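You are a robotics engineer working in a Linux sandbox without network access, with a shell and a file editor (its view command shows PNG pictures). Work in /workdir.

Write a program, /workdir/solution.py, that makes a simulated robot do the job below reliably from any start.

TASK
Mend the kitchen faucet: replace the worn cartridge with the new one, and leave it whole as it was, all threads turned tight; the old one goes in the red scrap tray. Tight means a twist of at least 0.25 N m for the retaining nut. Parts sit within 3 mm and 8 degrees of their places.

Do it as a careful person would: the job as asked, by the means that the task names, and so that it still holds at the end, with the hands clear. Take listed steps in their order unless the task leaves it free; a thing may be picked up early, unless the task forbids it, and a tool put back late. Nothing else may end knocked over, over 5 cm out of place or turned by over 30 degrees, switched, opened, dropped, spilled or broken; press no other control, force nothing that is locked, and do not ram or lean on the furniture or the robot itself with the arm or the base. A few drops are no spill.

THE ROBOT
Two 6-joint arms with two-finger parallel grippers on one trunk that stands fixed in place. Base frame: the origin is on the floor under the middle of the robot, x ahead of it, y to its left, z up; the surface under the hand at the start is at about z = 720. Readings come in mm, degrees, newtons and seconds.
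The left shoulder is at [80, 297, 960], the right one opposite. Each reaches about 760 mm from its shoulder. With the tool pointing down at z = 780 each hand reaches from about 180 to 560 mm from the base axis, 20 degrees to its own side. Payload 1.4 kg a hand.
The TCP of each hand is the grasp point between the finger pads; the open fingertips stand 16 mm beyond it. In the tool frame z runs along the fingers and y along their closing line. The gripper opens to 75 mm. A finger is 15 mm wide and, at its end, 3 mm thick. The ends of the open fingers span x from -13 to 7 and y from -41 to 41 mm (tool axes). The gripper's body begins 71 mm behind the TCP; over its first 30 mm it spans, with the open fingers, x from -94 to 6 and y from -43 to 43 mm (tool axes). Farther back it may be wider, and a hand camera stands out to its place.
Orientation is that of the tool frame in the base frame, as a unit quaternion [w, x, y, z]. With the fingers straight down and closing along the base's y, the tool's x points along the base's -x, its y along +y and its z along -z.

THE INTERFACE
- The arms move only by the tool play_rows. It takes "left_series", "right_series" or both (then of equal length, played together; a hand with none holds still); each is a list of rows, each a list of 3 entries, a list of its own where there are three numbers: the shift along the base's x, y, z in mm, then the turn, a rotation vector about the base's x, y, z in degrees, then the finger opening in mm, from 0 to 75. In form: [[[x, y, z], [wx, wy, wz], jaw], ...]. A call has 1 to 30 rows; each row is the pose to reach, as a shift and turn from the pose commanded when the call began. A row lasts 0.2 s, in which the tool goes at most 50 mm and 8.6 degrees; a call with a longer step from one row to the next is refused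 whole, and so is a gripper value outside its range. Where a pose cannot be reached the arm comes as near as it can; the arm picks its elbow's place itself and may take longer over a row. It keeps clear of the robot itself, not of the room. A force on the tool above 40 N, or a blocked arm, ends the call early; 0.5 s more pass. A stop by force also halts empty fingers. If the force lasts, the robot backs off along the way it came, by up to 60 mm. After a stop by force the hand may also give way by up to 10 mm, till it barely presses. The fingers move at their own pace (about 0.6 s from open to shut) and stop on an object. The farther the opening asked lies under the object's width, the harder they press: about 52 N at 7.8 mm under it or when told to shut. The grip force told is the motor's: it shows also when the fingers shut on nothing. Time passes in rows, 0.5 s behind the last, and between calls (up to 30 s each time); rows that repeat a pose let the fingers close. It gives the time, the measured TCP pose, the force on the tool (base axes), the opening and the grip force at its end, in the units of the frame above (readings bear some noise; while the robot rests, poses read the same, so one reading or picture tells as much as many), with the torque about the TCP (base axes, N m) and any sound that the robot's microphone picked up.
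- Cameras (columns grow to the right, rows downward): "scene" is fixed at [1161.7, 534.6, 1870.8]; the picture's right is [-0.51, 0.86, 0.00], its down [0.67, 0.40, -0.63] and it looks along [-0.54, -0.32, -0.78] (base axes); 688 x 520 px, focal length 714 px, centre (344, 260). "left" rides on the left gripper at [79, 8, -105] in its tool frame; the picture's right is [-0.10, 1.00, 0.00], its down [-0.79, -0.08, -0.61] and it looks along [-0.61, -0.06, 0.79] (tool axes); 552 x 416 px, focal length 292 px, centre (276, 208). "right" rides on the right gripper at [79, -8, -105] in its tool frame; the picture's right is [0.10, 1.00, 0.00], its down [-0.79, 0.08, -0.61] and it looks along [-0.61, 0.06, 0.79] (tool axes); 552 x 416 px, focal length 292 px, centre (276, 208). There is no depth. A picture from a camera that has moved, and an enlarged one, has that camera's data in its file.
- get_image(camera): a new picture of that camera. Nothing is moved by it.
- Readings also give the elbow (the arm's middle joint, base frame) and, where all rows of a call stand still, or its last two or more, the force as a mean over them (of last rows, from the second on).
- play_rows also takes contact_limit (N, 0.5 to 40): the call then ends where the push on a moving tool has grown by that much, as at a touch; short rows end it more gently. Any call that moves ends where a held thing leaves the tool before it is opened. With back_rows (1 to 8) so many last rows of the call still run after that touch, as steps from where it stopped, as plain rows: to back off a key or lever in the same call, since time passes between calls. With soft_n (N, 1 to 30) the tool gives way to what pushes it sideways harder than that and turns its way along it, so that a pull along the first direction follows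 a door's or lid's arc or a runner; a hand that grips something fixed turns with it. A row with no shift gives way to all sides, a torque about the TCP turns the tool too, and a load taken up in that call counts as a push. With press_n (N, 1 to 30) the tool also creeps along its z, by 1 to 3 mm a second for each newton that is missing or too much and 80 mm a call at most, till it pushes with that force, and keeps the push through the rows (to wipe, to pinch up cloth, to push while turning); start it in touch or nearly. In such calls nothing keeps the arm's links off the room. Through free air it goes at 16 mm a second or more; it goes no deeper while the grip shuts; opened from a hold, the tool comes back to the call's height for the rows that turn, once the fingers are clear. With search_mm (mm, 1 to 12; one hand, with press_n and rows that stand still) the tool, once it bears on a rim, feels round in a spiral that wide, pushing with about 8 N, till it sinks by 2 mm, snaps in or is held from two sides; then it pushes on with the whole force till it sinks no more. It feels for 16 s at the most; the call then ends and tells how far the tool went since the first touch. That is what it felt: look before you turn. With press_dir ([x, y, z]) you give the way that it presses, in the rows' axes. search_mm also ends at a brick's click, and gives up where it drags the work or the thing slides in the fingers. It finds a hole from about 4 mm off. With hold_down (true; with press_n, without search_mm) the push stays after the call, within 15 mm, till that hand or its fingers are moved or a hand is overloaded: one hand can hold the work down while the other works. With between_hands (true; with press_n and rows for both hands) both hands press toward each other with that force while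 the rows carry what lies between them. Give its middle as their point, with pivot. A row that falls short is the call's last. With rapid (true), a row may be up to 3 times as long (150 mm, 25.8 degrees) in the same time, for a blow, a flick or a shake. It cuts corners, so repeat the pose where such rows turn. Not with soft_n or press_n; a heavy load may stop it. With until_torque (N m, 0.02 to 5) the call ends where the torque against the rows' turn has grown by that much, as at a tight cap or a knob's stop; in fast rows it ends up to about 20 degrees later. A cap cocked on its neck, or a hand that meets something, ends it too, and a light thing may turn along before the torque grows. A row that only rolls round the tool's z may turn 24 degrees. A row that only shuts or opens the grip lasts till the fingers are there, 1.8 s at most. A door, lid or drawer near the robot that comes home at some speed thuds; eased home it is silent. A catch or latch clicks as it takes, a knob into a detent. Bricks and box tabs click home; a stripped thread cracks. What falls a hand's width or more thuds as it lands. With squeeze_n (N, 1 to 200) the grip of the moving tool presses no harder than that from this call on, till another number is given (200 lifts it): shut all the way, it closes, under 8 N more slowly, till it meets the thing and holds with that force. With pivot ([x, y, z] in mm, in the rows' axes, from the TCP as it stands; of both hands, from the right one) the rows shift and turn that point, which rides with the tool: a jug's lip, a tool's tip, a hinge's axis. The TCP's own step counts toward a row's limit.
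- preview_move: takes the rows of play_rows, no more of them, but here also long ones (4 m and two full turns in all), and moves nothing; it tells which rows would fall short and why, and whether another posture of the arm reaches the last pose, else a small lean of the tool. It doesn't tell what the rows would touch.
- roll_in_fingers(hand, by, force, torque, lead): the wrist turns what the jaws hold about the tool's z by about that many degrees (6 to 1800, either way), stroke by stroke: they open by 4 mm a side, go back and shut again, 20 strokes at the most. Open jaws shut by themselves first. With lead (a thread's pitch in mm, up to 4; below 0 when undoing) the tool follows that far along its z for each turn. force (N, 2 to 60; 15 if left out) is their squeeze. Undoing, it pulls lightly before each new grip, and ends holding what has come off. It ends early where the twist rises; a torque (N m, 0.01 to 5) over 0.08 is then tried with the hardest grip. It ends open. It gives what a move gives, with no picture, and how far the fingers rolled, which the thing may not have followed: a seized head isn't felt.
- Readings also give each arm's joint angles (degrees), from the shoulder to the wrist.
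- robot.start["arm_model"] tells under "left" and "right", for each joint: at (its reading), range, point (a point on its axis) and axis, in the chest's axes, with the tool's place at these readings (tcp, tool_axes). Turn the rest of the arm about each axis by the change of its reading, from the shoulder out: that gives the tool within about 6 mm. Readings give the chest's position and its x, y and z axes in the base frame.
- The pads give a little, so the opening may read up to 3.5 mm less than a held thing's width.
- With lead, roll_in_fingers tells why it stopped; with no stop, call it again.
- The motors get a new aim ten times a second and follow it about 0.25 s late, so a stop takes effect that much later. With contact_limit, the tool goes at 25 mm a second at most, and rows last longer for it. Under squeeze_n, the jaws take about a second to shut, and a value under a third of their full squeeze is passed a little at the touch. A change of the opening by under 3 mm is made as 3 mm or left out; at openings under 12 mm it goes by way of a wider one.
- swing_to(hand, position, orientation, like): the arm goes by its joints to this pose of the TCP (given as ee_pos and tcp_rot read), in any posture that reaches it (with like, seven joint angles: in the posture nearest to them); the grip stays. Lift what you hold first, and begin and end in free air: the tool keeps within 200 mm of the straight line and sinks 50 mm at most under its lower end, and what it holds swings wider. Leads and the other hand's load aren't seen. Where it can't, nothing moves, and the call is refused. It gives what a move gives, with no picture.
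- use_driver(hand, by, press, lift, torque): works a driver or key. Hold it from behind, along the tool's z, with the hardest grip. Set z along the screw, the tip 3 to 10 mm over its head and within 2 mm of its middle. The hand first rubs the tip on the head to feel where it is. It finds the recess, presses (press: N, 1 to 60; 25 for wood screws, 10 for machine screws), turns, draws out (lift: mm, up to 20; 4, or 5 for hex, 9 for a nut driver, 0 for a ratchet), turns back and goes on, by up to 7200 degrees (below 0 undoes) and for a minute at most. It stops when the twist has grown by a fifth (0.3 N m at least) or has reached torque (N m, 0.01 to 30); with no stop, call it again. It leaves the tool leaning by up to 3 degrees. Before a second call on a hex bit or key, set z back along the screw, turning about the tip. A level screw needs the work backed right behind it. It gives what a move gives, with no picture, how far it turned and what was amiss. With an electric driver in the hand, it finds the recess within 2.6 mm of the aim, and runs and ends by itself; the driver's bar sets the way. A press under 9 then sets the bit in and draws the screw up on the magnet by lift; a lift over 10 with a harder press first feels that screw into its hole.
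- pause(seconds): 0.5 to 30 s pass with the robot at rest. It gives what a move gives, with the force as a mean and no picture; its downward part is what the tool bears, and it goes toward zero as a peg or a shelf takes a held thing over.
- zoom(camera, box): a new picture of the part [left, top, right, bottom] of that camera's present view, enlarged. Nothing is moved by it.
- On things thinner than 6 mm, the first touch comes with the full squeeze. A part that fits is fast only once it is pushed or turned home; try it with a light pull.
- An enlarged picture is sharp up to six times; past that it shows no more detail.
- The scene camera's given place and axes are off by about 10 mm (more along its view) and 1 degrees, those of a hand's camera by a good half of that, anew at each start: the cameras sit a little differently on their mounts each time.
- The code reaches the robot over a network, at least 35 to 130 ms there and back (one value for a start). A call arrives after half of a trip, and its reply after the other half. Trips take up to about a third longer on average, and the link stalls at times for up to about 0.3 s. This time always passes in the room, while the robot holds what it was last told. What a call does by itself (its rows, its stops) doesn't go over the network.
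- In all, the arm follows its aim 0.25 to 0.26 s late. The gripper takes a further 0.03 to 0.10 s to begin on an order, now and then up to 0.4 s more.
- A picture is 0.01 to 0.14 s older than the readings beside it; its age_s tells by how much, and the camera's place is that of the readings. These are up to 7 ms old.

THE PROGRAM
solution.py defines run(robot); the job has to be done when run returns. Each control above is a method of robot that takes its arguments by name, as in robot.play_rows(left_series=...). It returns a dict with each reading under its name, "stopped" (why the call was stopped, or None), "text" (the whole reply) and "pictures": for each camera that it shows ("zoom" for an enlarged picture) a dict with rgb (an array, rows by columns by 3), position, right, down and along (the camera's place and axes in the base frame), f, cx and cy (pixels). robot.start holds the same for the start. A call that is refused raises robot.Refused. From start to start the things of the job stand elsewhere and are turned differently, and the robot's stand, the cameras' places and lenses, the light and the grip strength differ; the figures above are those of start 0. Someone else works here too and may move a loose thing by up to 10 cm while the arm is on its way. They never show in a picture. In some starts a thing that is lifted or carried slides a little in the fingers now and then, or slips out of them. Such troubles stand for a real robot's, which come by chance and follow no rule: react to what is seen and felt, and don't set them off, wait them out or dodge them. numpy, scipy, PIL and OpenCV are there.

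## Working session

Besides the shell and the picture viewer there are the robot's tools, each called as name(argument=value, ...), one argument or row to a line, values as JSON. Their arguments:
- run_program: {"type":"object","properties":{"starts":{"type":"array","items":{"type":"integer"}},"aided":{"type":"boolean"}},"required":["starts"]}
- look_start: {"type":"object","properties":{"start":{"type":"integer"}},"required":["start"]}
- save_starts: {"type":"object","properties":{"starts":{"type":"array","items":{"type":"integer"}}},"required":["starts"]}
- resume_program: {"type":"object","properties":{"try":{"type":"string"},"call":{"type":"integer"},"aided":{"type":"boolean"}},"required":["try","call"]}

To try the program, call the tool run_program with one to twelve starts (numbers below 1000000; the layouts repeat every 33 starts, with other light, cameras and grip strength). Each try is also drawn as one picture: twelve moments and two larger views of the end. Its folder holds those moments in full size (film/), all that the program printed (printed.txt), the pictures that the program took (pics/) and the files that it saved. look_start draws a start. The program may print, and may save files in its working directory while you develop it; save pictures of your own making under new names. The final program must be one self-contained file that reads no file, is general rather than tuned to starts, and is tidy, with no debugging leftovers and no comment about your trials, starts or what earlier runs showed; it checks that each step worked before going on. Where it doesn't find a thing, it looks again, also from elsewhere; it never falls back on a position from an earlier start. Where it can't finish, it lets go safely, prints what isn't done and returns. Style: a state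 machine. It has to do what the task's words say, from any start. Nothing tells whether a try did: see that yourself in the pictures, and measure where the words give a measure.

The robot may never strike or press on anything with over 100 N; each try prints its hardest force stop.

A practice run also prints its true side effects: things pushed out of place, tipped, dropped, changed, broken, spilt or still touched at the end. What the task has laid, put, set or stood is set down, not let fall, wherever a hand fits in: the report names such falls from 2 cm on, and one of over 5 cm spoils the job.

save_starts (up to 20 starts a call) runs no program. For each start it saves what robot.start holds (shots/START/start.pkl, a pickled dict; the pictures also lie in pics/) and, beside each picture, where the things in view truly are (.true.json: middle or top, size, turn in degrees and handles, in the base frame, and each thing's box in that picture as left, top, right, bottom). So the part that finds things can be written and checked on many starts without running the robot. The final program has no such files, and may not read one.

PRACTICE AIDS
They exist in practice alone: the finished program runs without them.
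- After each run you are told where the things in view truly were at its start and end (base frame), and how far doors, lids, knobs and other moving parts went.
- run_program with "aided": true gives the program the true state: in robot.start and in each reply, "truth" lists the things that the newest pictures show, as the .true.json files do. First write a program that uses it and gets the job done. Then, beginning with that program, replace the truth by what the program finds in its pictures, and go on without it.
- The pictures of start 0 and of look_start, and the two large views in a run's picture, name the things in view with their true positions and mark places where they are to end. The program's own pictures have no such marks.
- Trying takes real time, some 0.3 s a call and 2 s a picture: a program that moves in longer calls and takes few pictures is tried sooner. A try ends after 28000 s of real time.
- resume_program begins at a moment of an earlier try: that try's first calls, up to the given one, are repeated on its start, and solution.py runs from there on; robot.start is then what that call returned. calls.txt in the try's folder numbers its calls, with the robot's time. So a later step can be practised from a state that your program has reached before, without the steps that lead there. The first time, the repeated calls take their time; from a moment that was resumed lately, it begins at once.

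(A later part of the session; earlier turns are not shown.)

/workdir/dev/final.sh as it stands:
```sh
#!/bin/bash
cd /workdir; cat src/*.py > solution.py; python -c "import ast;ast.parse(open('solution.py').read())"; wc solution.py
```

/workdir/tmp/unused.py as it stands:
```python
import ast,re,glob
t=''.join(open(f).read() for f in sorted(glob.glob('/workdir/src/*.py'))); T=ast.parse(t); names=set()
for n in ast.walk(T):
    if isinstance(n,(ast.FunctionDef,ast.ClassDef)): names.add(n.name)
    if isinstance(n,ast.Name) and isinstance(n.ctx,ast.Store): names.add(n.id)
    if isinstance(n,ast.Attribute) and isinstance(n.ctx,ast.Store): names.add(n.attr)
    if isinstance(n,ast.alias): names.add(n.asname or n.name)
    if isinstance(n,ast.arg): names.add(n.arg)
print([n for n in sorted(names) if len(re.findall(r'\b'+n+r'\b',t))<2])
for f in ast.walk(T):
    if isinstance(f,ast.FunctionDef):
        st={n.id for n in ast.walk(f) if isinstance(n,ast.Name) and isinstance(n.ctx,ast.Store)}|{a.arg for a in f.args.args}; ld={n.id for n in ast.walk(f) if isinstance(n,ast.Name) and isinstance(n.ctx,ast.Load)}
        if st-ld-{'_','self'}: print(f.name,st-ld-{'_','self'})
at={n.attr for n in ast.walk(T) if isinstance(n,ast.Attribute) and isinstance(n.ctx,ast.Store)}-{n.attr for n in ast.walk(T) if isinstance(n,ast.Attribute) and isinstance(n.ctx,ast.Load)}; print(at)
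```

```bash
cd /workdir; cat src/f_parts.py src/g_scene.py
```

```text
# ---------------------------------------------------------------- the faucet and its parts

SPOUT = np.array([[*reach * along(-169.0)[:2], np.interp(reach, [28, 63, 140, 165, 175], [43, 47, 83, 76, 58]), 12]
                  for reach in np.arange(34.0, 176.0, 10.0)])
BODY = Shape(tubes=[(0, 27.9, 24, 74), (18, 20.8, 74, 88)],
             circles=[(3.73, *hole) for hole in BOARD_HOLES]
             + [(38.1, 0, 0, 19), (27.7, 0, 0, 73.9), (20.7, 0, 0, 74), (20.8, 0, 0, 88), (18, 0, 0, 88)],
             blocks=[bar(-69.5, 69.5, 59.5, 0, 17.9)], balls=SPOUT)
BOARD, TRAY = np.array([70.0, 60.0]), np.array([65.0, 50.0])
FIXTURE = np.r_[SPOUT, [[x, y, 3, 15] for x in np.linspace(-58, 58, 7) for y in np.linspace(-48, 48, 6)]]
COLUMN = np.array([[0, 0, 46, 29], [0, 0, 66, 22]])
NECK_TOP, STEM_TOP = 115.0, 140.0
TRAY_FLOOR = 4.0
SIDEWAYS = np.array([1.0, 0.0, 0.0])
KEY = np.array(list(product((18, 19, 20), (-2.5, 0, 2.5), (23, 26, 29, 32, 33.5))))


class Part:
    """A thing to be handled, and what is known of it now.

    balls: (x, y, z, radius) of spheres that cover it.
    width, tips: its width between the fingers, and the fingertips' height over its underside.
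    far_holds: further (pitch, tips, width) for a hand that has to reach far out.
    sides: the headings, in its own frame, from which the hand can take it.
    seat, entry: the height of its underside when it is mounted, and when it meets its close fit.
    yaw: its heading when it is mounted.
    period: the least turn that leaves it looking the same; 0 for a round part.
    rests: the ways it can lie, the upright one first. Each is the direction in its own frame that
        then points up, and from how many degrees off it falls into that rest.
    handles: (point, closing line, width) for taking it when it has fallen over.
    """

    def __init__(self, name, shape, colour, balls, width=0, tips=0, far_holds=(), sides=range(0, 360, 10),
                 seat=0, entry=0, yaw=90, period=0, rests=((UP, 0),), handles=()):
        self.name, self.shape, self.colour, self.balls = name, shape, colour, np.array(balls, float)
        self.width, self.entry, self.period, self.handles = width, entry, period, handles
        self.rests = [(unit(np.array(up, float)), leeway) for up, leeway in rests]
        self.middle = (shape.points.min(0) + shape.points.max(0)) / 2
        self.clear = (entry if "cartridge" in name else STEM_TOP) + 13
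        self.seat = upright([0, 0, seat], yaw)
        self.frame, self.lost = self.seat, False
        self.key_votes = np.zeros(4)
        pitches, tips, widths = np.array([(pitch, tips, width) for pitch in range(0, 61, 4)] + list(far_holds)).T
        self.grasps = np.array([[hand_pose([0, 0, 0], yaw, pitch) for pitch in pitches] for yaw in sides])
        self.grasps[..., :2, 3] = -self.grasps[..., :2, :3] @ PAD
        self.grasps[..., 2, 3] = tips - self.grasps[..., 2, :3] @ FINGERTIP
        self.widths = np.tile(widths, (len(sides), 1))

    @property
    def keyed(self):
        return self.period == 360

    @property
    def on_faucet(self):
        return not self.lost and norm(self.frame[:2, 3]) < 15

    @property
    def fallen(self):
        return not self.on_faucet and self.frame[2, :3] @ self.rests[0][0] < 0.8

    @property
    def seated(self):
        """Whether it sits in its place, within the 3 mm and 8 degrees that are allowed."""
        change = inv(self.seat) @ self.frame
        twist = abs(turn_vector(change[:3, :3])[2]) if self.keyed else 0
        aside = norm((apply(change, self.middle) - self.middle)[:2])
        return aside < 2.7 and -4 < change[2, 3] < 2.2 and tilt_of(change) < 6 and twist < 7

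    def resting(self, up):
        """Its pose on the table at the origin, with the given direction of its own pointing up."""
        ahead = SIDEWAYS + 0.01 * UP
        ahead = unit(ahead - up * (ahead @ up))
        return pose(-UP * (self.shape.points @ up).min(), np.array([ahead, np.cross(up, ahead), up]))

    def lowest(self, frame):
        return apply(frame, self.shape.points)[:, 2].min()

    def turned(self, frame, vector):
        """A pose of the part, turned about the middle of its axis."""
        pivot = apply(frame, self.middle * UP)
        return pose(pivot, turn(vector)) @ shifted(frame, -pivot)

    def balls_at(self, frame):
        return np.c_[apply(frame, self.balls[:, :3]), self.balls[:, 3]]


def round_handles(height, width, step=10):
    return [(height * UP, along(angle), width) for angle in range(0, 360, step)]


def make_lever():
    shape = Shape(tubes=[(0, 17.95, 0, 22), (0, 15, 22, 26)],
                  circles=[(18, 0, 0, 0), (18, 0, 0, 21.8), (15.1, 0, 0, 26)],
                  blocks=[bar(16, 89.6, 6.8, 14.2, 21.1, rise=12.5), prism(4, 6.2, 0, 12)])
    handles = [(np.array([x, 0, 15 + x / 6]), side * np.array(line), width) for x in (38, 62) for side in (-1, 1)
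               for line, width in (([0, 1, 0], 13.6), ([-0.17, 0, 0.985], 7.4))]
    handles += [(11 * UP, along(angle), 36) for angle in (60, 90, 120, 240, 270, 300)]
    return Part("lever", shape, is_pale, [[0, 0, 8, 19]] + [[x, 0, 15 + x / 6, 8] for x in range(23, 90, 12)],
                width=36, tips=4, sides=range(145, 216, 5), seat=121.3, entry=STEM_TOP, yaw=91, period=360,
                rests=[([-0.333, 0, 1], 44), ([0.125, 1, 0], 32), ([0.125, -1, 0], 32), ([0.073, 0, -1], 20)],
                handles=handles)


def make_dome():
    shape = Shape(tubes=[(22, 28, 0, 40), (12.5, 24, 40, 45), (12.5, 26, 36, 42)],
                  circles=[(27.8, 0, 0, 0), (24.1, 0, 0, 45), (12.3, 0, 0, 45)])
    return Part("dome", shape, is_pale, [[0, 0, 17, 29]], width=56, tips=17, seat=74, entry=106,
                rests=[(UP, 28), (SIDEWAYS, 20), (-UP, 20)], handles=round_handles(21, 56))


def make_nut():
    shape = Shape(circles=[(13, 0, 0, 25), (21.3, 0, 0, 0.4)],
                  blocks=[prism(12, 24.27, 0.5, 22), prism(12, 24.27, 22, 24.95)])
    return Part("nut", shape, is_brass, [[0, 0, 1, 25]], width=49.4, tips=6, sides=range(0, 360, 30), seat=81,
                entry=103, period=30, rests=[(UP, 36), (SIDEWAYS, 20), (-UP, 20)], handles=round_handles(12, 49.4, 30))


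def make_ring(name, colour, radius, seat):
    shape = Shape(tubes=[(12.45, radius, 0, 9)],
                  circles=[(edge, 0, 0, height) for edge in (12.45, radius) for height in (0.4, 9)])
    return Part(name, shape, colour, [[0, 0, -8, radius]], width=2 * radius, tips=3, seat=seat, entry=NECK_TOP,
                rests=[(UP, 44), (SIDEWAYS, 0)], handles=round_handles(4.5, 2 * radius))


def make_cartridge(name, colour):
    shape = Shape(tubes=[(0, 17.47, 1, 34), (0, 11.95, 34, 55)],
                  circles=[(17.47, 0, 0, 2), (17.47, 0, 0, 34.3), (11.95, 0, 0, 34.3), (11.95, 0, 0, 55.3)],
                  blocks=[prism(4, 5.8, 55.3, 79.8), bar(17, 20.5, 3.5, 21.5, 34)])
    return Part(name, shape, colour, [[0, 0, 17, 21], [0, 0, 45, 13], [0, 0, 71, 9]], width=24, tips=38,
                far_holds=[(64, 45, 24), (70, 65, 14.2)], seat=60, entry=88, period=360,
                rests=[(UP, 12), (-SIDEWAYS, 20)], handles=round_handles(46, 24) + round_handles(11, 35, 20))


def make_tray():
    rim = [[x, y, 25, 10] for x in np.linspace(-57, 57, 9) for y in np.linspace(-42, 42, 7)
           if abs(x) == 57 or abs(y) == 42]
    return Part("scrap tray", Shape(blocks=[bar(-64.5, 64.5, 49.5, 0, 35)]), is_red, rim, period=180)


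def opening_for(width, play=20):
    return min(width + play, WIDE_OPEN)


def stand_off(tools):
    """The poses from which the hand comes to the given ones: back along the fingers, and higher."""
    back = np.broadcast_to(np.eye(4), tools.shape).copy()
    back[..., :3, 3] = tools[..., 2, :3] * [25, 0, 25] - 32 * UP
    return tools @ back


def hand_balls(opening):
    """Spheres that cover the hand, in the tool's frame; the last five cover its body and camera."""
    finger = np.array([[3, 1.5, 14, 2], [-4, 2, 12, 4], [-2, 2, 2, 9], [-7, 4, -10, 12], [-14, 7, -26, 16],
                       [-16, 15, -46, 20], [-45, 15, -48, 20], [-75, 15, -58, 16]]) + [0, opening / 2, 0, 0]
    rest = [[-44, 0, -100, 48], [-44, 0, -166, 60], [-44, 0, -240, 48], [86, 6, -111, 22], [40, 4, -120, 16]]
    return np.r_[finger, finger * [1, -1, 1, 1], rest]


def clearance(balls, obstacles):
    """For each set of spheres, the room to the obstacles, which reach down to the table."""
    x, y, z, radius = np.moveaxis(balls, -1, 0).astype(np.float32)
    room = np.full(x.shape, np.inf, np.float32)
    for at_x, at_y, at_z, size in obstacles.tolist():
        aside = np.maximum(np.sqrt((x - at_x) ** 2 + (y - at_y) ** 2) - size, 0)
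        room = np.minimum(room, aside ** 2 + np.maximum(z - at_z - size, 0) ** 2)
    return (np.sqrt(room) - radius).min(-1)


def placed(frames, balls):
    """The spheres at each of several poses."""
    middles = balls[:, :3] @ frames[:, :3, :3].transpose(0, 2, 1) + frames[:, None, :3, 3]
    return np.concatenate([middles, np.broadcast_to(balls[:, 3:], middles.shape[:2] + (1,))], -1)


def behind(view, points, balls):
    """Which points the spheres hide from the camera."""
    rays, middles = unit(points - view.eye), balls[:, :3] - view.eye
    return ((middles ** 2).sum(1) - (rays @ middles.T) ** 2 < balls[:, 3] ** 2).any(-1)


# ---------------------------------------------------------------- keeping track of things

Fit = namedtuple("Fit", "score frame")
score_of = attrgetter("score")


class Scene:
    """Knows where everything is, from the hand's pictures."""

    LOOKOUTS = np.array([[-100, 120, 0], [110, 120, 0], [120, -130, 0], [-110, -140, 0]], float)
    YAWS = (0, -20, 20, -40), (-60, 50, -40, 30)
    GRID = level_grid([0, 0, 0], 320, 4)

    def __init__(self, arm):
        self.arm, self.model = arm, arm.model
        self.parts = [make_lever(), make_dome(), make_ring("limit ring", is_red, 18.8, 106), make_nut(),
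                      make_ring("nylon ring", is_pale, 19.47, 94), make_cartridge("worn cartridge", is_olive),
                      make_cartridge("new cartridge", is_blue), make_tray()]
        self.lever, self.dome, _, self.nut, _, self.worn, self.new, self.tray = self.parts
        self.new.lost = self.tray.lost = True
        self.held, self.grasp = None, np.eye(4)
        self.bare, self.table = np.zeros((2, *self.GRID.shape[:2]), bool)
        self.leaflet = np.zeros((0, 4))

    def others(self, *left_out):
        return [part for part in self.parts if not part.lost and part not in left_out]

    def solids(self, *left_out):
        """What may hide things, as shapes with their poses."""
        return [(BODY, np.eye(4))] + [(part.shape, part.frame) for part in self.others(*left_out, self.tray)]

    def obstacles(self, part, column=True, slack=0):
        """Spheres round all but the part. With slack, the leaflet counts as lower: it is light and may be brushed."""
        balls = [other.balls_at(other.frame) for other in self.others(part) if column or not other.on_faucet]
        return np.concatenate([FIXTURE, COLUMN if column else COLUMN[:0], self.leaflet - [0, 0, 11 * slack, 0], *balls])

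    def in_tray(self, points, margin=0):
        return (abs(apply(inv(self.tray.frame), points)[..., :2]) < TRAY + margin).all(-1) & (not self.tray.lost)

    @property
    def held_frame(self):
        return self.arm.tool @ inv(self.grasp)

    # ---- handling

    def travel(self, goal):
        """Takes the hand, and what it holds, over everything to the goal."""
        balls = hand_balls(self.arm.gap if self.held else self.arm.opening)
        if self.held:
            balls = np.r_[balls, np.pad(apply(inv(self.grasp), self.held.shape.points), ((0, 0), (0, 1)))]
        ends = np.array([self.arm.tool, goal])
        balls = placed(ends, balls)
        lowest = (balls[..., 2] - balls[..., 3] - ends[:, None, 2, 3]).min()
        self.arm.travel(goal, (168 if self.lever.on_faucet and not self.held else 154) - lowest)

    def grip(self, part, width):
        """Shuts the fingers on a part, and tells by their gap whether they have it."""
        self.grasp = inv(part.frame) @ self.arm.tool
        self.arm.grip(0)
        if -4.5 < self.arm.gap - width < 2.5:
            self.held, self.arm.holding = part, max(width - 7, width / 3)
        return self.held is part

    def let_go(self):
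        self.held.frame, self.held = self.held_frame, None
        self.arm.holding = False
        self.arm.play([shifted(self.arm.command, UP * (tool_reading(self.arm.reply) - self.arm.command)[2, 3])])
        self.arm.grip(opening_for(self.arm.gap + 1))

    def back_off(self):
        """Takes the open hand back from whatever lies between its fingers."""
        if self.arm.tool[2, 3] < 160:
            with suppress(Trouble):
                self.arm.move(stand_off(self.arm.aim), step=15)

    def check_free(self, frame):
        """Looks whether the table is still bare where the held part is to stand."""
        view = self.arm.look()
        balls = self.held.balls_at(frame)
        under = (norm(self.GRID[..., None, :2] - balls[:, :2], axis=-1) < balls[:, 3] + 6).any(-1)
        hiding = np.r_[self.held.balls_at(self.held_frame) + [0, 0, 0, 14], self.obstacles(self.held) + [0, 0, 0, 4]]
        plain = view.shows(self.GRID) & ~behind(view, self.GRID, hiding) & (unit(view.eye - self.GRID)[..., 2] > 0.45)
        around = plain & self.bare & ndimage.binary_dilation(under, iterations=12)
        taken = under & plain & ~bare_table(view, self.GRID, around, 2)
        if taken.sum() > 12:
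            self.bare &= ~taken
            raise Trouble(f"something is in the place meant for the {self.held.name}")

    # ---- the faucet

    def find_faucet(self):
        """Looks for the board's holes, and moves the origin there. Returns the sighting."""
        for x, y, yaw, pitch in ((400, 140, -10, 4), (400, 140, -50, 10), (350, 0, -30, 10), (380, 300, 0, 10),
                                 (450, 140, -10, 25), (300, 140, -20, -5)):
            self.arm.travel(hand_pose([x - self.model.fitted[0], y - self.model.fitted[1], 250], yaw, pitch), 250)
            view = self.arm.look()
            holes, pixels = find_board_holes(view, view.on_plane(view.centre - [0, 70], BOARD_TOP), 200)
            if len(holes) >= 2:
                self.model.fitted[:2] += (view.on_plane(pixels, BOARD_TOP) - holes).mean(0)[:2]
                self.model.guess[:2] = self.model.fitted[:2]
                return view, holes, pixels
        raise Trouble("the faucet is nowhere to be seen")

    def calibrate(self):
        """Looks at the faucet from many sides, to learn where hand and camera truly are."""
        sightings = [self.find_faucet()]
        self.model.fit(sightings)
        views = [sightings[0][0]]
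        for _ in range(7):
            poses = self.model.viewpoints(50 * UP, (240, 280, 330), range(-100, 101, 20), range(-15, 40, 10))
            apart = self.model.solve(poses)[0][:, None] - [view.joints for view in views]
< truncated lines 292-330 >
...oints, 22)
        for _ in range(2):
            view = self.arm.look(np.r_[points, BOARD_HOLES[2:], 28 * along(np.arange(0, 360, 45)) + 70 * UP], 8)
            faucet, score = self.faucet_in(view, 4, part)
            if score > 0.35:
                self.model.local = inv(faucet)
                view.place(self.model)
                break
            self.arm.rest()
        return view

    def match(self, view, part, guesses, reach, rise, spread, axes=np.eye(3)):
        """The pose near one of the guesses that suits the picture best, and its score.

        A picture tells little of depth, so a part in its close fit is moved along the line of sight to the axis.
        """
        others = self.solids(part)
        frame = search(view, part.shape, guesses, reach, rise, others)
        frame, score = track(view, part.shape, frame, spread, others, axes)
        shown, expected = (len(visible_edges(view, part.shape, at, others)[0]) for at in (frame, guesses[0]))
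        if norm(frame[:2, 3]) < 4 and frame[2, 3] < part.entry - 2:
            ray = unit(frame[:3, 3] - view.eye)
            frame = shifted(frame, -ray * (ray[:2] @ frame[:2, 3]) / (ray[:2] @ ray[:2] + 0.1))
        return Fit(score * min(1.0, 1.5 * shown / max(expected, 90)), frame)

    def key_sign(self, view, frame):
        """Above 0 if the picture shows the new cartridge's key where its pose puts it; 0 if that is hidden."""
        points = apply(frame, KEY)
        sights = apply(inv(frame), points[:, None] + unit(view.eye - points)[:, None] * np.arange(1, 70, 1.5)[:, None])
        radii, heights = norm(sights[..., :2], axis=-1), sights[..., 2]
        walls = np.interp(heights, [34, 35, 55, 56, 80, 81], [17.9, 12.5, 12.5, 8, 8, 0])
        seen = view.shows(points) & (radii >= walls).all(1)
        if seen.sum() < 3:
            return 0.0
        ray = unit(points.mean(0) - view.eye)
        side = unit(np.cross(ray, UP))
        outward = along(np.arange(0, 360, 10))[:, :2] @ [side, np.cross(side, ray)]
        around = points[(points @ outward.T).argmax(0)] + 3 * outward
        key, around = (np.log(view.colours(at, view.smooth) + 12) for at in (points[seen], around))
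        contrast = np.percentile(norm(key[:, None] - around, axis=2), 10, axis=1) * (key[:, 0] > key[:, 2] - 0.45)
        return min(np.median(contrast) - 0.33, 0.5) * min(1.0, 2 * seen.mean())

    def cartridge_turn(self, view, part, fit):
        """Sets a cartridge's turn about its axis by its square stem, and by all that was seen of its key."""
        steep = unit(view.eye - apply(fit.frame, 80 * UP))[2] > 0.35
        if steep or abs(fit.frame[2, 2]) < 0.5:
            guesses = [fit.frame @ upright([0, 0, 0], twist) for twist in sorted(range(-45, 45, 3), key=abs)]
            again = self.match(view, part, guesses, 0.7, 1, [1, 1, 1, 0.7, 0.7, 2], fit.frame[:3, :3])
            fit = again if again.score > fit.score + 0.01 else fit
        if part is not self.new or part.on_faucet:
            return fit
        frames = [fit.frame @ upright([0, 0, 0], yaw) for yaw in range(0, 360, 90)]
        votes = part.key_votes + [self.key_sign(view, frame) for frame in frames]
        part.key_votes = np.roll(votes, -votes.argmax())
        return Fit(fit.score, frames[votes.argmax()])

    def see_held(self):
        """Measures how the held part lies in the fingers. Returns whether it could be made out."""
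        part = self.held
        view = self.look_at(part)
        part.frame = frame = view.tool @ inv(self.grasp)
        axes = turn([0, 0, hand_angles(view.tool)[0]])
        spread = np.array([1.5, 0.7, 1.5, 0.7, 2.5, 2.5 if part.period else 0.01])
        best = self.match(view, part, [frame], 2.5, 1, spread, axes)
        pivot = view.tool @ pose(PAD)
        for swings, enough in ((range(-28, 29, 4), 0.6), ([*range(-88, -30, 5), *range(33, 90, 5)], 0.5)):
            if best.score < enough:
                guesses = [pivot @ pose(rotation=turn([0, swing, 0])) @ inv(pivot) @ frame
                           for swing in sorted(swings, key=abs)]
                guess = self.match(view, part, guesses, 12, 1, spread * [3, 3, 3, 3, 3, 1], axes).frame
                slid = self.match(view, part, [guess], 1, 1, spread, axes)
                best = slid if slid.score > max(best.score + 0.05, 1 - enough) else best
        if best.score < 0.4:
            return False
        turned_over = "ring" in part.name and best.frame[:3, 2] @ view.tool[:3, :3] @ EASY_UP < 0
        part.frame = part.turned(best.frame, 180 * turned_over * best.frame[:3, 0])
        self.grasp = inv(part.frame) @ view.tool
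        if tilt_of(inv(frame) @ part.frame) > 12:
            raise Trouble(f"the {part.name} has swung round in the fingers")
        return True

    def see(self, part, least=0.5):
        """Measures the pose of a part that lies about where it was last seen. Returns whether it is there."""
        view = self.look_at(part)
        directed = part.period or abs(part.frame[2, 2]) < 0.97
        standing_cartridge = "cartridge" in part.name and not part.fallen
        twists = sorted(range(-12, 13, 3), key=abs) if directed and not standing_cartridge else [0]
        guesses = [part.turned(part.frame, twist * UP) for twist in twists]
        twist = 2 if directed else 0.01
        if part.on_faucet:
            rises = np.r_[0, -2, 2, 4.5, part.seat[2, 3] - part.frame[2, 3], part.entry - part.frame[2, 3]]
            guesses = [shifted(guess, UP * rise) for guess in guesses for rise in rises]
            best = self.match(view, part, guesses, 2.5, 0, [0.7, 0.7, 1.5, 2, 2, twist])
        else:
            spread = [2, 2, 1.5, 0.7, 0.7, twist]
            fits = [self.match(view, part, shifted(guesses, rise * UP), 12, 0.15, spread) for rise in (0, -4, 4)]
            best = max(fits, key=lambda fit: fit.score + 0.08 * (fit is fits[0]))
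        if best.score > least - 0.1 and "cartridge" in part.name:
            best = self.cartridge_turn(view, part, best)
        if best.score > least:
            part.frame = best.frame
        return best.score > least

    # ---- searching

    def overlook(self, target, yaws=YAWS[0]):
        """A whole picture of the table round the target, or of as near a place as can be looked at."""
        self.model.local = np.eye(4)
        for share in (1, 0.8, 0.6, 0.3, 0):
            nearer = target * [share, share, 1]
            poses = self.model.viewpoints(nearer, (330, 300, 380, 440), yaws, (0, 10, -10, 20, 30, 40))
            if len(poses):
                self.travel(poses[0])
                return self.arm.look()
        raise Trouble("the table cannot be looked at")

    def survey(self):
        """Maps the bare table and the leaflet, and finds the tray and the new cartridge."""
        views = [self.overlook(target) for target in self.LOOKOUTS]
        near = abs(norm(self.GRID, axis=2) - 152) < 68
        self.bare = np.any([bare_table(view, self.GRID, near) for view in views], 0)
        self.table = outline_filled(self.bare)
        self.map_leaflet(views)
        for part in (self.tray, self.new):
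            patches = [patch for view in views for patch in self.patches(view, part, by_colour=True)]
            if patches:
                part.frame = pose(max(patches, key=lambda patch: patch[0])[1])
            part.lost = True
            self.find(part, by_colour=True)

    def map_leaflet(self, views):
        """The leaflet stands like a tent on the right: behind a straight edge, where neither table nor tray shows."""
        red = np.any([is_red(view.colours(self.GRID)) & view.shows(self.GRID) for view in views], 0)
        low = ndimage.binary_opening(self.bare, np.ones((7, 7)))
        low |= ndimage.binary_dilation(ndimage.binary_opening(red, np.ones((5, 5))), iterations=5)
        tall = ndimage.grey_opening(~low, 13)
        edges = (y - self.GRID @ along(angle) for angle in range(74, 107, 2) for y in range(-330, -140, 4))
        inward = max(edges, key=lambda inward: np.sign(inward[tall & (abs(inward) < 16)]).sum())
        depth = np.minimum(4 * ndimage.distance_transform_edt(tall), inward + 2)[::3, ::3]
        heights = np.minimum(2.75 * depth[depth > 0], 265) - 15
        self.leaflet = np.c_[self.GRID[::3, ::3][depth > 0, :2], heights, np.full(len(heights), 6)]

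    def patches(self, view, part, by_colour):
        """Sizes and places of what has the part's colour, or else does not belong where it lies."""
        colours = view.colours(self.GRID)
        odd = part.colour(colours)
        if not by_colour:
            sights = [self.GRID + (view.eye - self.GRID) * height / view.eye[2] for height in (0, BOARD_TOP, 35)]
            board = np.any([(abs(sight[..., :2]) < BOARD + 6).all(-1) for sight in sights[:2]], 0)
            tray = np.any([self.in_tray(sight, 6) for sight in sights], 0) & (part is not self.tray)
            odd = np.where(board, odd | ~is_wood(colours) & (abs(sights[1][..., :2]) < BOARD - 6).all(-1),
                           np.where(tray, ~is_red(colours) & self.in_tray(sights[2], -8),
                                    ndimage.binary_closing(self.bare, iterations=6)
                                    & (odd | self.bare & ~bare_table(view, self.GRID, self.bare, 2))))
            known = [other.balls_at(other.frame) + [0, 0, 5, 9] for other in self.others(part, self.tray)]
            column = [[0, 0, height, 32] for height in range(20, 81, 12)]
            odd &= ~behind(view, self.GRID, np.concatenate([SPOUT + [0, 0, 0, 5], column, *known]))
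            odd &= norm(sights[1][..., :2], axis=-1) > 42
        odd = ndimage.binary_closing(odd & view.shows(self.GRID), iterations=2)
        labels, count = ndimage.label(ndimage.binary_opening(odd, np.ones((2, 2))))
        cells = [labels == label for label in range(1, count + 1)]
        return [(cell.sum(), view.on_plane(view.pixels(self.GRID[cell].mean(0)), 15))
                for cell in cells if cell.sum() > 10 and self.table[cell].mean() > 0.3]

    def identify(self, part, place):
        """The pose, of all in which the part could lie at a place, that suits an enlarged picture best."""
        view = self.arm.look(place, norm(part.shape.points - part.middle, axis=1).max() + 30)
        levels = [0] + [BOARD_TOP] * (abs(place[:2]) < BOARD + 15).all().item()
        levels += [TRAY_FLOOR] * (part is not self.tray and self.in_tray(place).item())
        fits = []
        for (up, _), level in product(part.rests, levels):
            rest = shifted(part.resting(up), level * UP)
            middle = apply(rest, part.middle)
            at = view.on_plane(view.pixels(place), middle[2])
            period = 360 if abs(up[2]) < 0.999 else 90 if "cartridge" in part.name else part.period
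            yaws = heading(part.frame[:3, 0]) + np.arange(0, max(period, 1), 6)
            guesses = [upright(at, yaw) @ shifted(rest, -middle) for yaw in yaws]
            spread = [3, 3, 1.5, 1, 1, 3 if period else 0.01]
            fit = self.match(view, part, guesses, 28, 0, spread)
            fit = self.match(view, part, [part.turned(fit.frame, twist * UP) for twist in (0, -3, 3)], 3, 0.15, spread)
            if fit.score < 0.7 and part is not self.tray:
                guesses = [part.turned(fit.frame, lean * along(angle))
                           for lean, angle in product((7, 14, 22), range(0, 360, 30))]
                leaning = self.match(view, part, guesses, 7, 0.5, np.add(spread, [0, 0, 3, 4, 4, 0]))
                fit = max(fit, Fit(leaning.score - 0.06, leaning.frame), key=score_of)
            fits.append(Fit(fit.score * self.likeness(view, part, fit.frame), fit.frame))
        return max(fits, key=score_of)

    def likeness(self, view, part, frame):
        """From 0 to 1, whether a shape that suits the picture may be the part: by its colour and where it lies."""
        points, across = visible_edges(view, part.shape, frame, self.solids(part))
        middle = apply(frame, part.middle)
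        possible = (part in (self.tray, self.new) or (abs(middle[:2]) < BOARD + 10).all() or self.in_tray(middle, 10)
                    or norm(self.GRID[self.bare] - middle * [1, 1, 0], axis=1).min() < 30)
        taken = any(norm(apply(other.frame, other.middle) - middle) < 12
                    for other in self.others(part, self.tray) if not other.on_faucet)
        if taken or not possible or len(points) < 20:
            return 0.0
        coloured = [part.colour(view.colours(points + side * across, view.smooth)) for side in (-1.5, 1.5)]
        return min(1.0, 0.5 + 2 * np.any(coloured, 0).mean())

    def find(self, part, by_colour=False):
        """Looks for a part: from where the hand is, from above its last place, and then all round."""
        if not part.lost and self.see(part):
            return
        last = part.frame[:3, 3] * [1, 1, 0]
        targets = [last, *sorted(self.LOOKOUTS, key=lambda target: norm(target - last))]
        for yaws, least in zip(self.YAWS, (0.55, 0.48)):
            tried = []
            for target in targets:
                view = self.overlook(target, yaws)
                if target is last and not part.lost and self.see(part, least):
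                    return
                self.bare |= self.table & bare_table(view, self.GRID, self.bare)
                patches = sorted(self.patches(view, part, by_colour),
                                 key=lambda patch: (norm(patch[1] - last) + 80) / np.sqrt(min(patch[0], 150)))
                for _, place in patches[:3]:
                    if all(norm(place - other) > 25 for other in tried):
                        tried.append(place)
                        if self.spotted(part, place, yaws, least):
                            return
                if target is last and part.entry and not by_colour and self.on_the_faucet(part, yaws, least + 0.07):
                    return
        raise Missing(f"the {part.name} is nowhere to be seen")

    def spotted(self, part, place, yaws, least):
        """Takes a close look at a place. Returns whether the part lies there."""
        view = self.overlook(place, yaws)
        places = [patch[1] for patch in self.patches(view, part, part is self.tray) if norm(patch[1] - place) < 35]
        fit = self.identify(part, min(places, key=lambda near: norm(near - place), default=place))
        if fit.score > least:
            part.frame, part.lost, part.key_votes = fit.frame, False, np.zeros(4)
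        return fit.score > least and self.see(part, least - 0.08)

    def on_the_faucet(self, part, yaws, least):
        """Takes a close look at the faucet. Returns whether the part is on it."""
        before = part.frame, part.lost
        part.frame, part.lost = upright(part.seat[:3, 3], 90 if part.keyed else heading(part.frame[:3, 0])), False
        self.overlook(80 * UP, yaws)
        if self.see(part, least):
            return True
        part.frame, part.lost = before
        return False
```

```bash
cd /workdir; sed -i 's/return aside < 2.7 and -4 < change\[2, 3\] < 2.2 and/return aside < 2.7 and -4 < change[2, 3] < 2.7 and/' src/f_parts.py; grep -n "aside < 2.7" src/f_parts.py; bash dev/final.sh; python tmp/unused.py; awk 'length>120' solution.py | wc -l
```

```text
67:        return aside < 2.7 and -4 < change[2, 3] < 2.7 and tilt_of(change) < 6 and twist < 7
 1865 11162 93185 solution.py
['check', 'finish', 'give_up', 'lift', 'next_step', 'park_right_arm', 'push_home', 'recover', 'release', 'screw_on', 'snap_on', 'tighten', 'unscrew']
set()
0
```

run_program(
  starts=[20,21,22,23,24,25,26,27,28,29,30,31],
)

```text
start 20: the program ran to its end; ended at 860 s after 457 calls; force stops 0; side effects: none; picture: runs/036_start20/film.png
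truly, at the start (base frame, mm): new cartridge middle [629.0, 3.0, 760.0], turned -31.0 degrees; dome cover middle [430.0, 170.0, 817.0], turned 180.0 degrees; lever handle middle [430.0, 206.0, 857.0], turned -180.0 degrees; red scrap tray top [280.0, 20.0, 724.0], turned 177.0 degrees; scrap tray middle [280.0, 20.0, 737.0], turned 177.0 degrees; faucet leaflet middle [492.0, -173.0, 853.0], turned -175.0 degrees; short edge trim middle [657.0, 175.0, 740.0], turned -90.0 degrees
truly, at the end (base frame, mm): dome cover middle [430.0, 170.0, 817.0], turned -180.0 degrees; lever handle middle [431.0, 206.0, 857.0], turned 179.0 degrees; worn cartridge middle [281.0, 22.0, 764.0], turned 131.0 degrees; red scrap tray top [280.0, 20.0, 724.0], turned 177.0 degrees; scrap tray middle [280.0, 20.0, 737.0], turned 177.0 degrees; short edge trim middle [657.0, 175.0, 740.0], turned -90.0 degrees; faucet leaflet middle [492.0, -173.0, 853.0], turned -175.0 degrees; long edge trim middle [709.0, 175.0, 740.0], turned -90.0 degrees
The faucet is mended, and the worn cartridge is in the scrap tray.

start 21: the program ran to its end; ended at 788 s after 422 calls; force stops 0; side effects: none; picture: runs/036_start21/film.png
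truly, at the start (base frame, mm): new cartridge middle [585.0, -30.0, 760.0], turned -114.0 degrees; dome cover middle [530.0, 120.0, 817.0], turned 180.0 degrees; lever handle middle [530.0, 156.0, 857.0], turned 180.0 degrees; red scrap tray top [380.0, -30.0, 724.0], turned 177.0 degrees; scrap tray middle [380.0, -30.0, 737.0], turned 177.0 degrees; faucet leaflet middle [563.0, -246.0, 853.0], turned 179.0 degrees
truly, at the end (base frame, mm): dome cover middle [530.0, 120.0, 817.0], turned -179.0 degrees; lever handle middle [532.0, 156.0, 857.0], turned 178.0 degrees; worn cartridge middle [383.0, -31.0, 764.0], turned 150.0 degrees; red scrap tray top [380.0, -30.0, 724.0], turned 177.0 degrees; scrap tray middle [380.0, -30.0, 737.0], turned 177.0 degrees; short edge trim middle [757.0, 125.0, 740.0], turned -90.0 degrees; long edge trim middle [809.0, 125.0, 740.0], turned -90.0 degrees; faucet leaflet middle [563.0, -246.0, 853.0], turned 179.0 degrees
The faucet is mended, and the worn cartridge is in the scrap tray.

start 22: the program ran to its end; ended at 810 s after 410 calls; force stops 0; side effects: none; picture: runs/036_start22/film.png
truly, at the start (base frame, mm): new cartridge middle [569.0, 204.0, 760.0], turned 26.0 degrees; dome cover middle [430.0, 170.0, 817.0], turned 180.0 degrees; lever handle middle [430.0, 206.0, 857.0], turned 180.0 degrees; red scrap tray top [431.0, 18.0, 724.0], turned 135.0 degrees; scrap tray middle [431.0, 18.0, 737.0], turned 135.0 degrees; faucet leaflet middle [548.0, -189.0, 853.0], turned 176.0 degrees; short edge trim middle [657.0, 175.0, 740.0], turned -90.0 degrees
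truly, at the end (base frame, mm): dome cover middle [430.0, 170.0, 817.0], turned 180.0 degrees; lever handle middle [430.0, 206.0, 857.0], turned -180.0 degrees; worn cartridge middle [427.0, 21.0, 764.0], turned -149.0 degrees; red scrap tray top [431.0, 18.0, 724.0], turned 135.0 degrees; scrap tray middle [431.0, 18.0, 737.0], turned 135.0 degrees; short edge trim middle [657.0, 175.0, 740.0], turned -90.0 degrees; long edge trim middle [709.0, 175.0, 740.0], turned -90.0 degrees; faucet leaflet middle [548.0, -189.0, 853.0], turned 176.0 degrees; tee spacer middle [765.0, 220.0, 745.0], turned 180.0 degrees; tee spacer middle [765.0, 165.0, 745.0], turned 180.0 degrees
The faucet is mended, and the worn cartridge is in the scrap tray.

start 23: the program ran to its end; ended at 896 s after 465 calls; force stops 0; side effects: none; picture: runs/036_start23/film.png
truly, at the start (base frame, mm): new cartridge middle [725.0, -8.0, 760.0], turned -83.0 degrees; dome cover middle [530.0, 170.0, 817.0], turned 180.0 degrees; lever handle middle [530.0, 206.0, 857.0], turned 180.0 degrees; red scrap tray top [496.0, 43.0, 724.0], turned 90.0 degrees; scrap tray middle [496.0, 43.0, 737.0], turned 90.0 degrees
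truly, at the end (base frame, mm): new cartridge middle [530.0, 171.0, 820.0], turned 178.0 degrees; retaining nut middle [530.0, 170.0, 813.0], turned -131.0 degrees; limit ring middle [530.0, 170.0, 830.0], turned 177.0 degrees; dome cover middle [408.0, 281.0, 747.0], turned 78.0 degrees; lever handle middle [365.0, 240.0, 730.0], turned -179.0 degrees; worn cartridge middle [499.0, 44.0, 764.0], turned 171.0 degrees; red scrap tray top [496.0, 43.0, 724.0], turned 90.0 degrees; scrap tray middle [496.0, 43.0, 737.0], turned 90.0 degrees; short edge trim middle [757.0, 175.0, 740.0], turned -90.0 degrees
Stopped, because the dome has swung round in the fingers. Not done:
- mount the dome
- mount the lever

start 24: the program ran to its end; ended at 182 s after 85 calls; force stops 8, the hardest at 59 N; side effects: none; picture: runs/036_start24/film.png
truly, at the start (base frame, mm): new cartridge middle [579.0, 32.0, 760.0], turned 174.0 degrees; dome cover middle [530.0, 120.0, 817.0], turned 180.0 degrees; lever handle middle [530.0, 156.0, 857.0], turned 180.0 degrees; red scrap tray top [380.0, -30.0, 724.0], turned 177.0 degrees; scrap tray middle [380.0, -30.0, 737.0], turned 177.0 degrees; faucet leaflet middle [512.0, -244.0, 853.0], turned -178.0 degrees
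truly, at the end (base frame, mm): new cartridge middle [579.0, 32.0, 760.0], turned 174.0 degrees; dome cover middle [530.0, 120.0, 817.0], turned 180.0 degrees; lever handle middle [530.0, 157.0, 857.0], turned -179.0 degrees; red scrap tray top [380.0, -30.0, 724.0], turned 177.0 degrees; short edge trim middle [757.0, 125.0, 740.0], turned -90.0 degrees; scrap tray middle [380.0, -30.0, 737.0], turned 177.0 degrees; long edge trim middle [809.0, 125.0, 740.0], turned -90.0 degrees; tee spacer middle [865.0, 115.0, 745.0], turned 180.0 degrees; tee spacer middle [865.0, 170.0, 745.0], turned 180.0 degrees; faucet leaflet middle [512.0, -244.0, 853.0], turned -178.0 degrees; corner block middle [893.0, 45.0, 740.0], turned -90.0 degrees; tee spacer middle [920.0, 115.0, 745.0], turned 180.0 degrees; tee spacer middle [920.0, 170.0, 745.0], turned 180.0 degrees
Stopped, because the hand met something on its way. Not done:
- take the lever off
- take the dome off
- take the limit ring off
- take the nut off
- take the nylon ring off
- put the worn cartridge in the scrap tray
- mount the new cartridge
- mount the nylon ring
- mount the nut
- mount the limit ring
- mount the dome
- mount the lever

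start 25: the program ran to its end; ended at 1005 s after 493 calls; force stops 0; side effects: none; picture: runs/036_start25/film.png
truly, at the start (base frame, mm): new cartridge middle [472.0, -21.0, 760.0], turned 20.0 degrees; dome cover middle [430.0, 120.0, 817.0], turned 180.0 degrees; lever handle middle [430.0, 156.0, 857.0], turned -180.0 degrees; red scrap tray top [280.0, -30.0, 724.0], turned 177.0 degrees; scrap tray middle [280.0, -30.0, 737.0], turned 177.0 degrees; faucet leaflet middle [567.0, -238.0, 853.0], turned -178.0 degrees
truly, at the end (base frame, mm): dome cover middle [430.0, 120.0, 817.0], turned -180.0 degrees; lever handle middle [429.0, 157.0, 857.0], turned -179.0 degrees; worn cartridge middle [281.0, -28.0, 764.0], turned 149.0 degrees; red scrap tray top [280.0, -30.0, 724.0], turned 177.0 degrees; scrap tray middle [280.0, -30.0, 737.0], turned 177.0 degrees; short edge trim middle [657.0, 125.0, 740.0], turned -90.0 degrees; faucet leaflet middle [567.0, -238.0, 853.0], turned -178.0 degrees; long edge trim middle [709.0, 125.0, 740.0], turned -90.0 degrees
The faucet is mended, and the worn cartridge is in the scrap tray.

start 26: the program ran to its end; ended at 817 s after 430 calls; force stops 0; side effects: none; picture: runs/036_start26/film.png
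truly, at the start (base frame, mm): new cartridge middle [607.0, 112.0, 760.0], turned -106.0 degrees; dome cover middle [430.0, 170.0, 817.0], turned 180.0 degrees; lever handle middle [430.0, 206.0, 857.0], turned 180.0 degrees; red scrap tray top [280.0, 20.0, 724.0], turned 177.0 degrees; scrap tray middle [280.0, 20.0, 737.0], turned 177.0 degrees; faucet leaflet middle [519.0, -157.0, 853.0], turned 179.0 degrees; short edge trim middle [657.0, 175.0, 740.0], turned -90.0 degrees
truly, at the end (base frame, mm): dome cover middle [430.0, 170.0, 817.0], turned 168.0 degrees; lever handle middle [430.0, 206.0, 857.0], turned -179.0 degrees; worn cartridge middle [278.0, 25.0, 764.0], turned 129.0 degrees; red scrap tray top [280.0, 20.0, 724.0], turned 177.0 degrees; scrap tray middle [280.0, 20.0, 737.0], turned 177.0 degrees; faucet leaflet middle [519.0, -157.0, 853.0], turned 179.0 degrees; short edge trim middle [657.0, 175.0, 740.0], turned -90.0 degrees; long edge trim middle [709.0, 175.0, 740.0], turned -90.0 degrees
The faucet is mended, and the worn cartridge is in the scrap tray.

start 27: the program ran to its end; ended at 673 s after 349 calls; force stops 13, the hardest at 40 N; side effects: none; picture: runs/036_start27/film.png
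truly, at the start (base frame, mm): new cartridge middle [605.0, -13.0, 760.0], turned 47.0 degrees; dome cover middle [480.0, 70.0, 817.0], turned 180.0 degrees; lever handle middle [480.0, 106.0, 857.0], turned -180.0 degrees; red scrap tray top [330.0, -80.0, 724.0], turned 177.0 degrees; scrap tray middle [330.0, -80.0, 737.0], turned 177.0 degrees; faucet leaflet middle [492.0, -281.0, 853.0], turned -172.0 degrees
truly, at the end (base frame, mm): new cartridge middle [576.0, 226.0, 760.0], turned 111.0 degrees; nylon ring middle [526.0, 227.0, 724.0], turned -158.0 degrees; retaining nut middle [576.0, 179.0, 732.0], turned 35.0 degrees; limit ring middle [460.0, 199.0, 724.0], turned -154.0 degrees; dome cover middle [381.0, 183.0, 742.0], turned -177.0 degrees; lever handle middle [463.0, -98.0, 730.0], turned 179.0 degrees; worn cartridge middle [331.0, -79.0, 764.0], turned 149.0 degrees; red scrap tray top [330.0, -80.0, 724.0], turned 177.0 degrees; short edge trim middle [707.0, 75.0, 740.0], turned -90.0 degrees; long edge trim middle [759.0, 75.0, 740.0], turned -90.0 degrees; tee spacer middle [815.0, 175.0, 745.0], turned 180.0 degrees; tee spacer middle [815.0, 120.0, 745.0], turned -180.0 degrees; tee spacer middle [870.0, 175.0, 745.0], turned 180.0 degrees; tee spacer middle [870.0, 120.0, 745.0], turned 180.0 degrees; faucet leaflet middle [492.0, -281.0, 853.0], turned -172.0 degrees; tee spacer middle [870.0, 65.0, 745.0], turned -180.0 degrees
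Stopped, because the hand met something on its way. Not done:
- mount the new cartridge
- mount the nylon ring
- mount the nut
- mount the limit ring
- mount the dome
- mount the lever

start 28: the program ran to its end; ended at 482 s after 252 calls; force stops 0; side effects: none; picture: runs/036_start28/film.png
truly, at the start (base frame, mm): new cartridge middle [642.0, 58.0, 760.0], turned 81.0 degrees; dome cover middle [480.0, 220.0, 817.0], turned 180.0 degrees; lever handle middle [480.0, 256.0, 857.0], turned 180.0 degrees; red scrap tray top [330.0, 70.0, 724.0], turned 177.0 degrees; scrap tray middle [330.0, 70.0, 737.0], turned 177.0 degrees; faucet leaflet middle [614.0, -127.0, 853.0], turned 178.0 degrees
truly, at the end (base frame, mm): new cartridge middle [721.0, -19.0, 739.0], turned -91.0 degrees; nylon ring middle [319.0, 283.0, 724.0], turned -140.0 degrees; retaining nut middle [574.0, 332.0, 732.0], turned -96.0 degrees; limit ring middle [463.0, 346.0, 724.0], turned -160.0 degrees; dome cover middle [383.0, 328.0, 742.0], turned -160.0 degrees; lever handle middle [498.0, 53.0, 730.0], turned 179.0 degrees; worn cartridge middle [332.0, 74.0, 764.0], turned 121.0 degrees; red scrap tray top [330.0, 70.0, 724.0], turned 177.0 degrees; faucet leaflet middle [614.0, -127.0, 853.0], turned 178.0 degrees; short edge trim middle [707.0, 225.0, 740.0], turned -90.0 degrees; scrap tray middle [330.0, 70.0, 737.0], turned 177.0 degrees; long edge trim middle [759.0, 225.0, 740.0], turned -90.0 degrees; corner block middle [843.0, 145.0, 740.0], turned -90.0 degrees; tee spacer middle [815.0, 215.0, 745.0], turned 180.0 degrees; tee spacer middle [815.0, 270.0, 745.0], turned 180.0 degrees; tee spacer middle [870.0, 215.0, 745.0], turned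 180.0 degrees
Stopped, because the hand cannot get at the new cartridge. Not done:
- mount the new cartridge
- mount the nylon ring
- mount the nut
- mount the limit ring
- mount the dome
- mount the lever

start 29: the program ran to its end; ended at 811 s after 434 calls; force stops 0; side effects: none; picture: runs/036_start29/film.png
truly, at the start (base frame, mm): new cartridge middle [462.0, -63.0, 760.0], turned 133.0 degrees; dome cover middle [480.0, 70.0, 817.0], turned 180.0 degrees; lever handle middle [480.0, 106.0, 857.0], turned 180.0 degrees; red scrap tray top [330.0, -80.0, 724.0], turned 177.0 degrees; scrap tray middle [330.0, -80.0, 737.0], turned 177.0 degrees
truly, at the end (base frame, mm): dome cover middle [480.0, 70.0, 817.0], turned -179.0 degrees; lever handle middle [479.0, 106.0, 857.0], turned -179.0 degrees; worn cartridge middle [334.0, -80.0, 764.0], turned 148.0 degrees; red scrap tray top [330.0, -80.0, 724.0], turned 177.0 degrees; scrap tray middle [330.0, -80.0, 737.0], turned 177.0 degrees; short edge trim middle [707.0, 75.0, 740.0], turned -90.0 degrees; long edge trim middle [759.0, 75.0, 740.0], turned -90.0 degrees
The faucet is mended, and the worn cartridge is in the scrap tray.

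start 30: the program ran to its end; ended at 829 s after 420 calls; force stops 0; side effects: none; picture: runs/036_start30/film.png
truly, at the start (base frame, mm): new cartridge middle [537.0, -16.0, 760.0], turned 178.0 degrees; dome cover middle [430.0, 170.0, 817.0], turned 180.0 degrees; lever handle middle [430.0, 206.0, 857.0], turned 180.0 degrees; red scrap tray top [280.0, 20.0, 724.0], turned 177.0 degrees; scrap tray middle [280.0, 20.0, 737.0], turned 177.0 degrees; faucet leaflet middle [523.0, -172.0, 853.0], turned -177.0 degrees; short edge trim middle [657.0, 175.0, 740.0], turned -90.0 degrees
truly, at the end (base frame, mm): dome cover middle [430.0, 170.0, 817.0], turned -180.0 degrees; lever handle middle [431.0, 206.0, 857.0], turned 178.0 degrees; worn cartridge middle [280.0, 19.0, 764.0], turned 141.0 degrees; red scrap tray top [280.0, 20.0, 724.0], turned 177.0 degrees; scrap tray middle [280.0, 20.0, 737.0], turned 177.0 degrees; short edge trim middle [657.0, 175.0, 740.0], turned -90.0 degrees; long edge trim middle [709.0, 175.0, 740.0], turned -90.0 degrees; faucet leaflet middle [523.0, -172.0, 853.0], turned -177.0 degrees
The faucet is mended, and the worn cartridge is in the scrap tray.

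start 31: the program ran to its end; ended at 805 s after 419 calls; force stops 0; side effects: none; picture: runs/036_start31/film.png
truly, at the start (base frame, mm): new cartridge middle [628.0, 68.0, 760.0], turned -120.0 degrees; dome cover middle [480.0, 220.0, 817.0], turned 180.0 degrees; lever handle middle [480.0, 256.0, 857.0], turned 180.0 degrees; red scrap tray top [330.0, 70.0, 724.0], turned 177.0 degrees; scrap tray middle [330.0, 70.0, 737.0], turned 177.0 degrees; faucet leaflet middle [546.0, -129.0, 853.0], turned 175.0 degrees
truly, at the end (base frame, mm): dome cover middle [480.0, 220.0, 817.0], turned -180.0 degrees; lever handle middle [480.0, 256.0, 857.0], turned 179.0 degrees; worn cartridge middle [332.0, 71.0, 764.0], turned 121.0 degrees; red scrap tray top [330.0, 70.0, 724.0], turned 177.0 degrees; scrap tray middle [330.0, 70.0, 737.0], turned 177.0 degrees; short edge trim middle [707.0, 225.0, 740.0], turned -90.0 degrees; faucet leaflet middle [546.0, -129.0, 853.0], turned 175.0 degrees; long edge trim middle [759.0, 225.0, 740.0], turned -90.0 degrees
The faucet is mended, and the worn cartridge is in the scrap tray.
```

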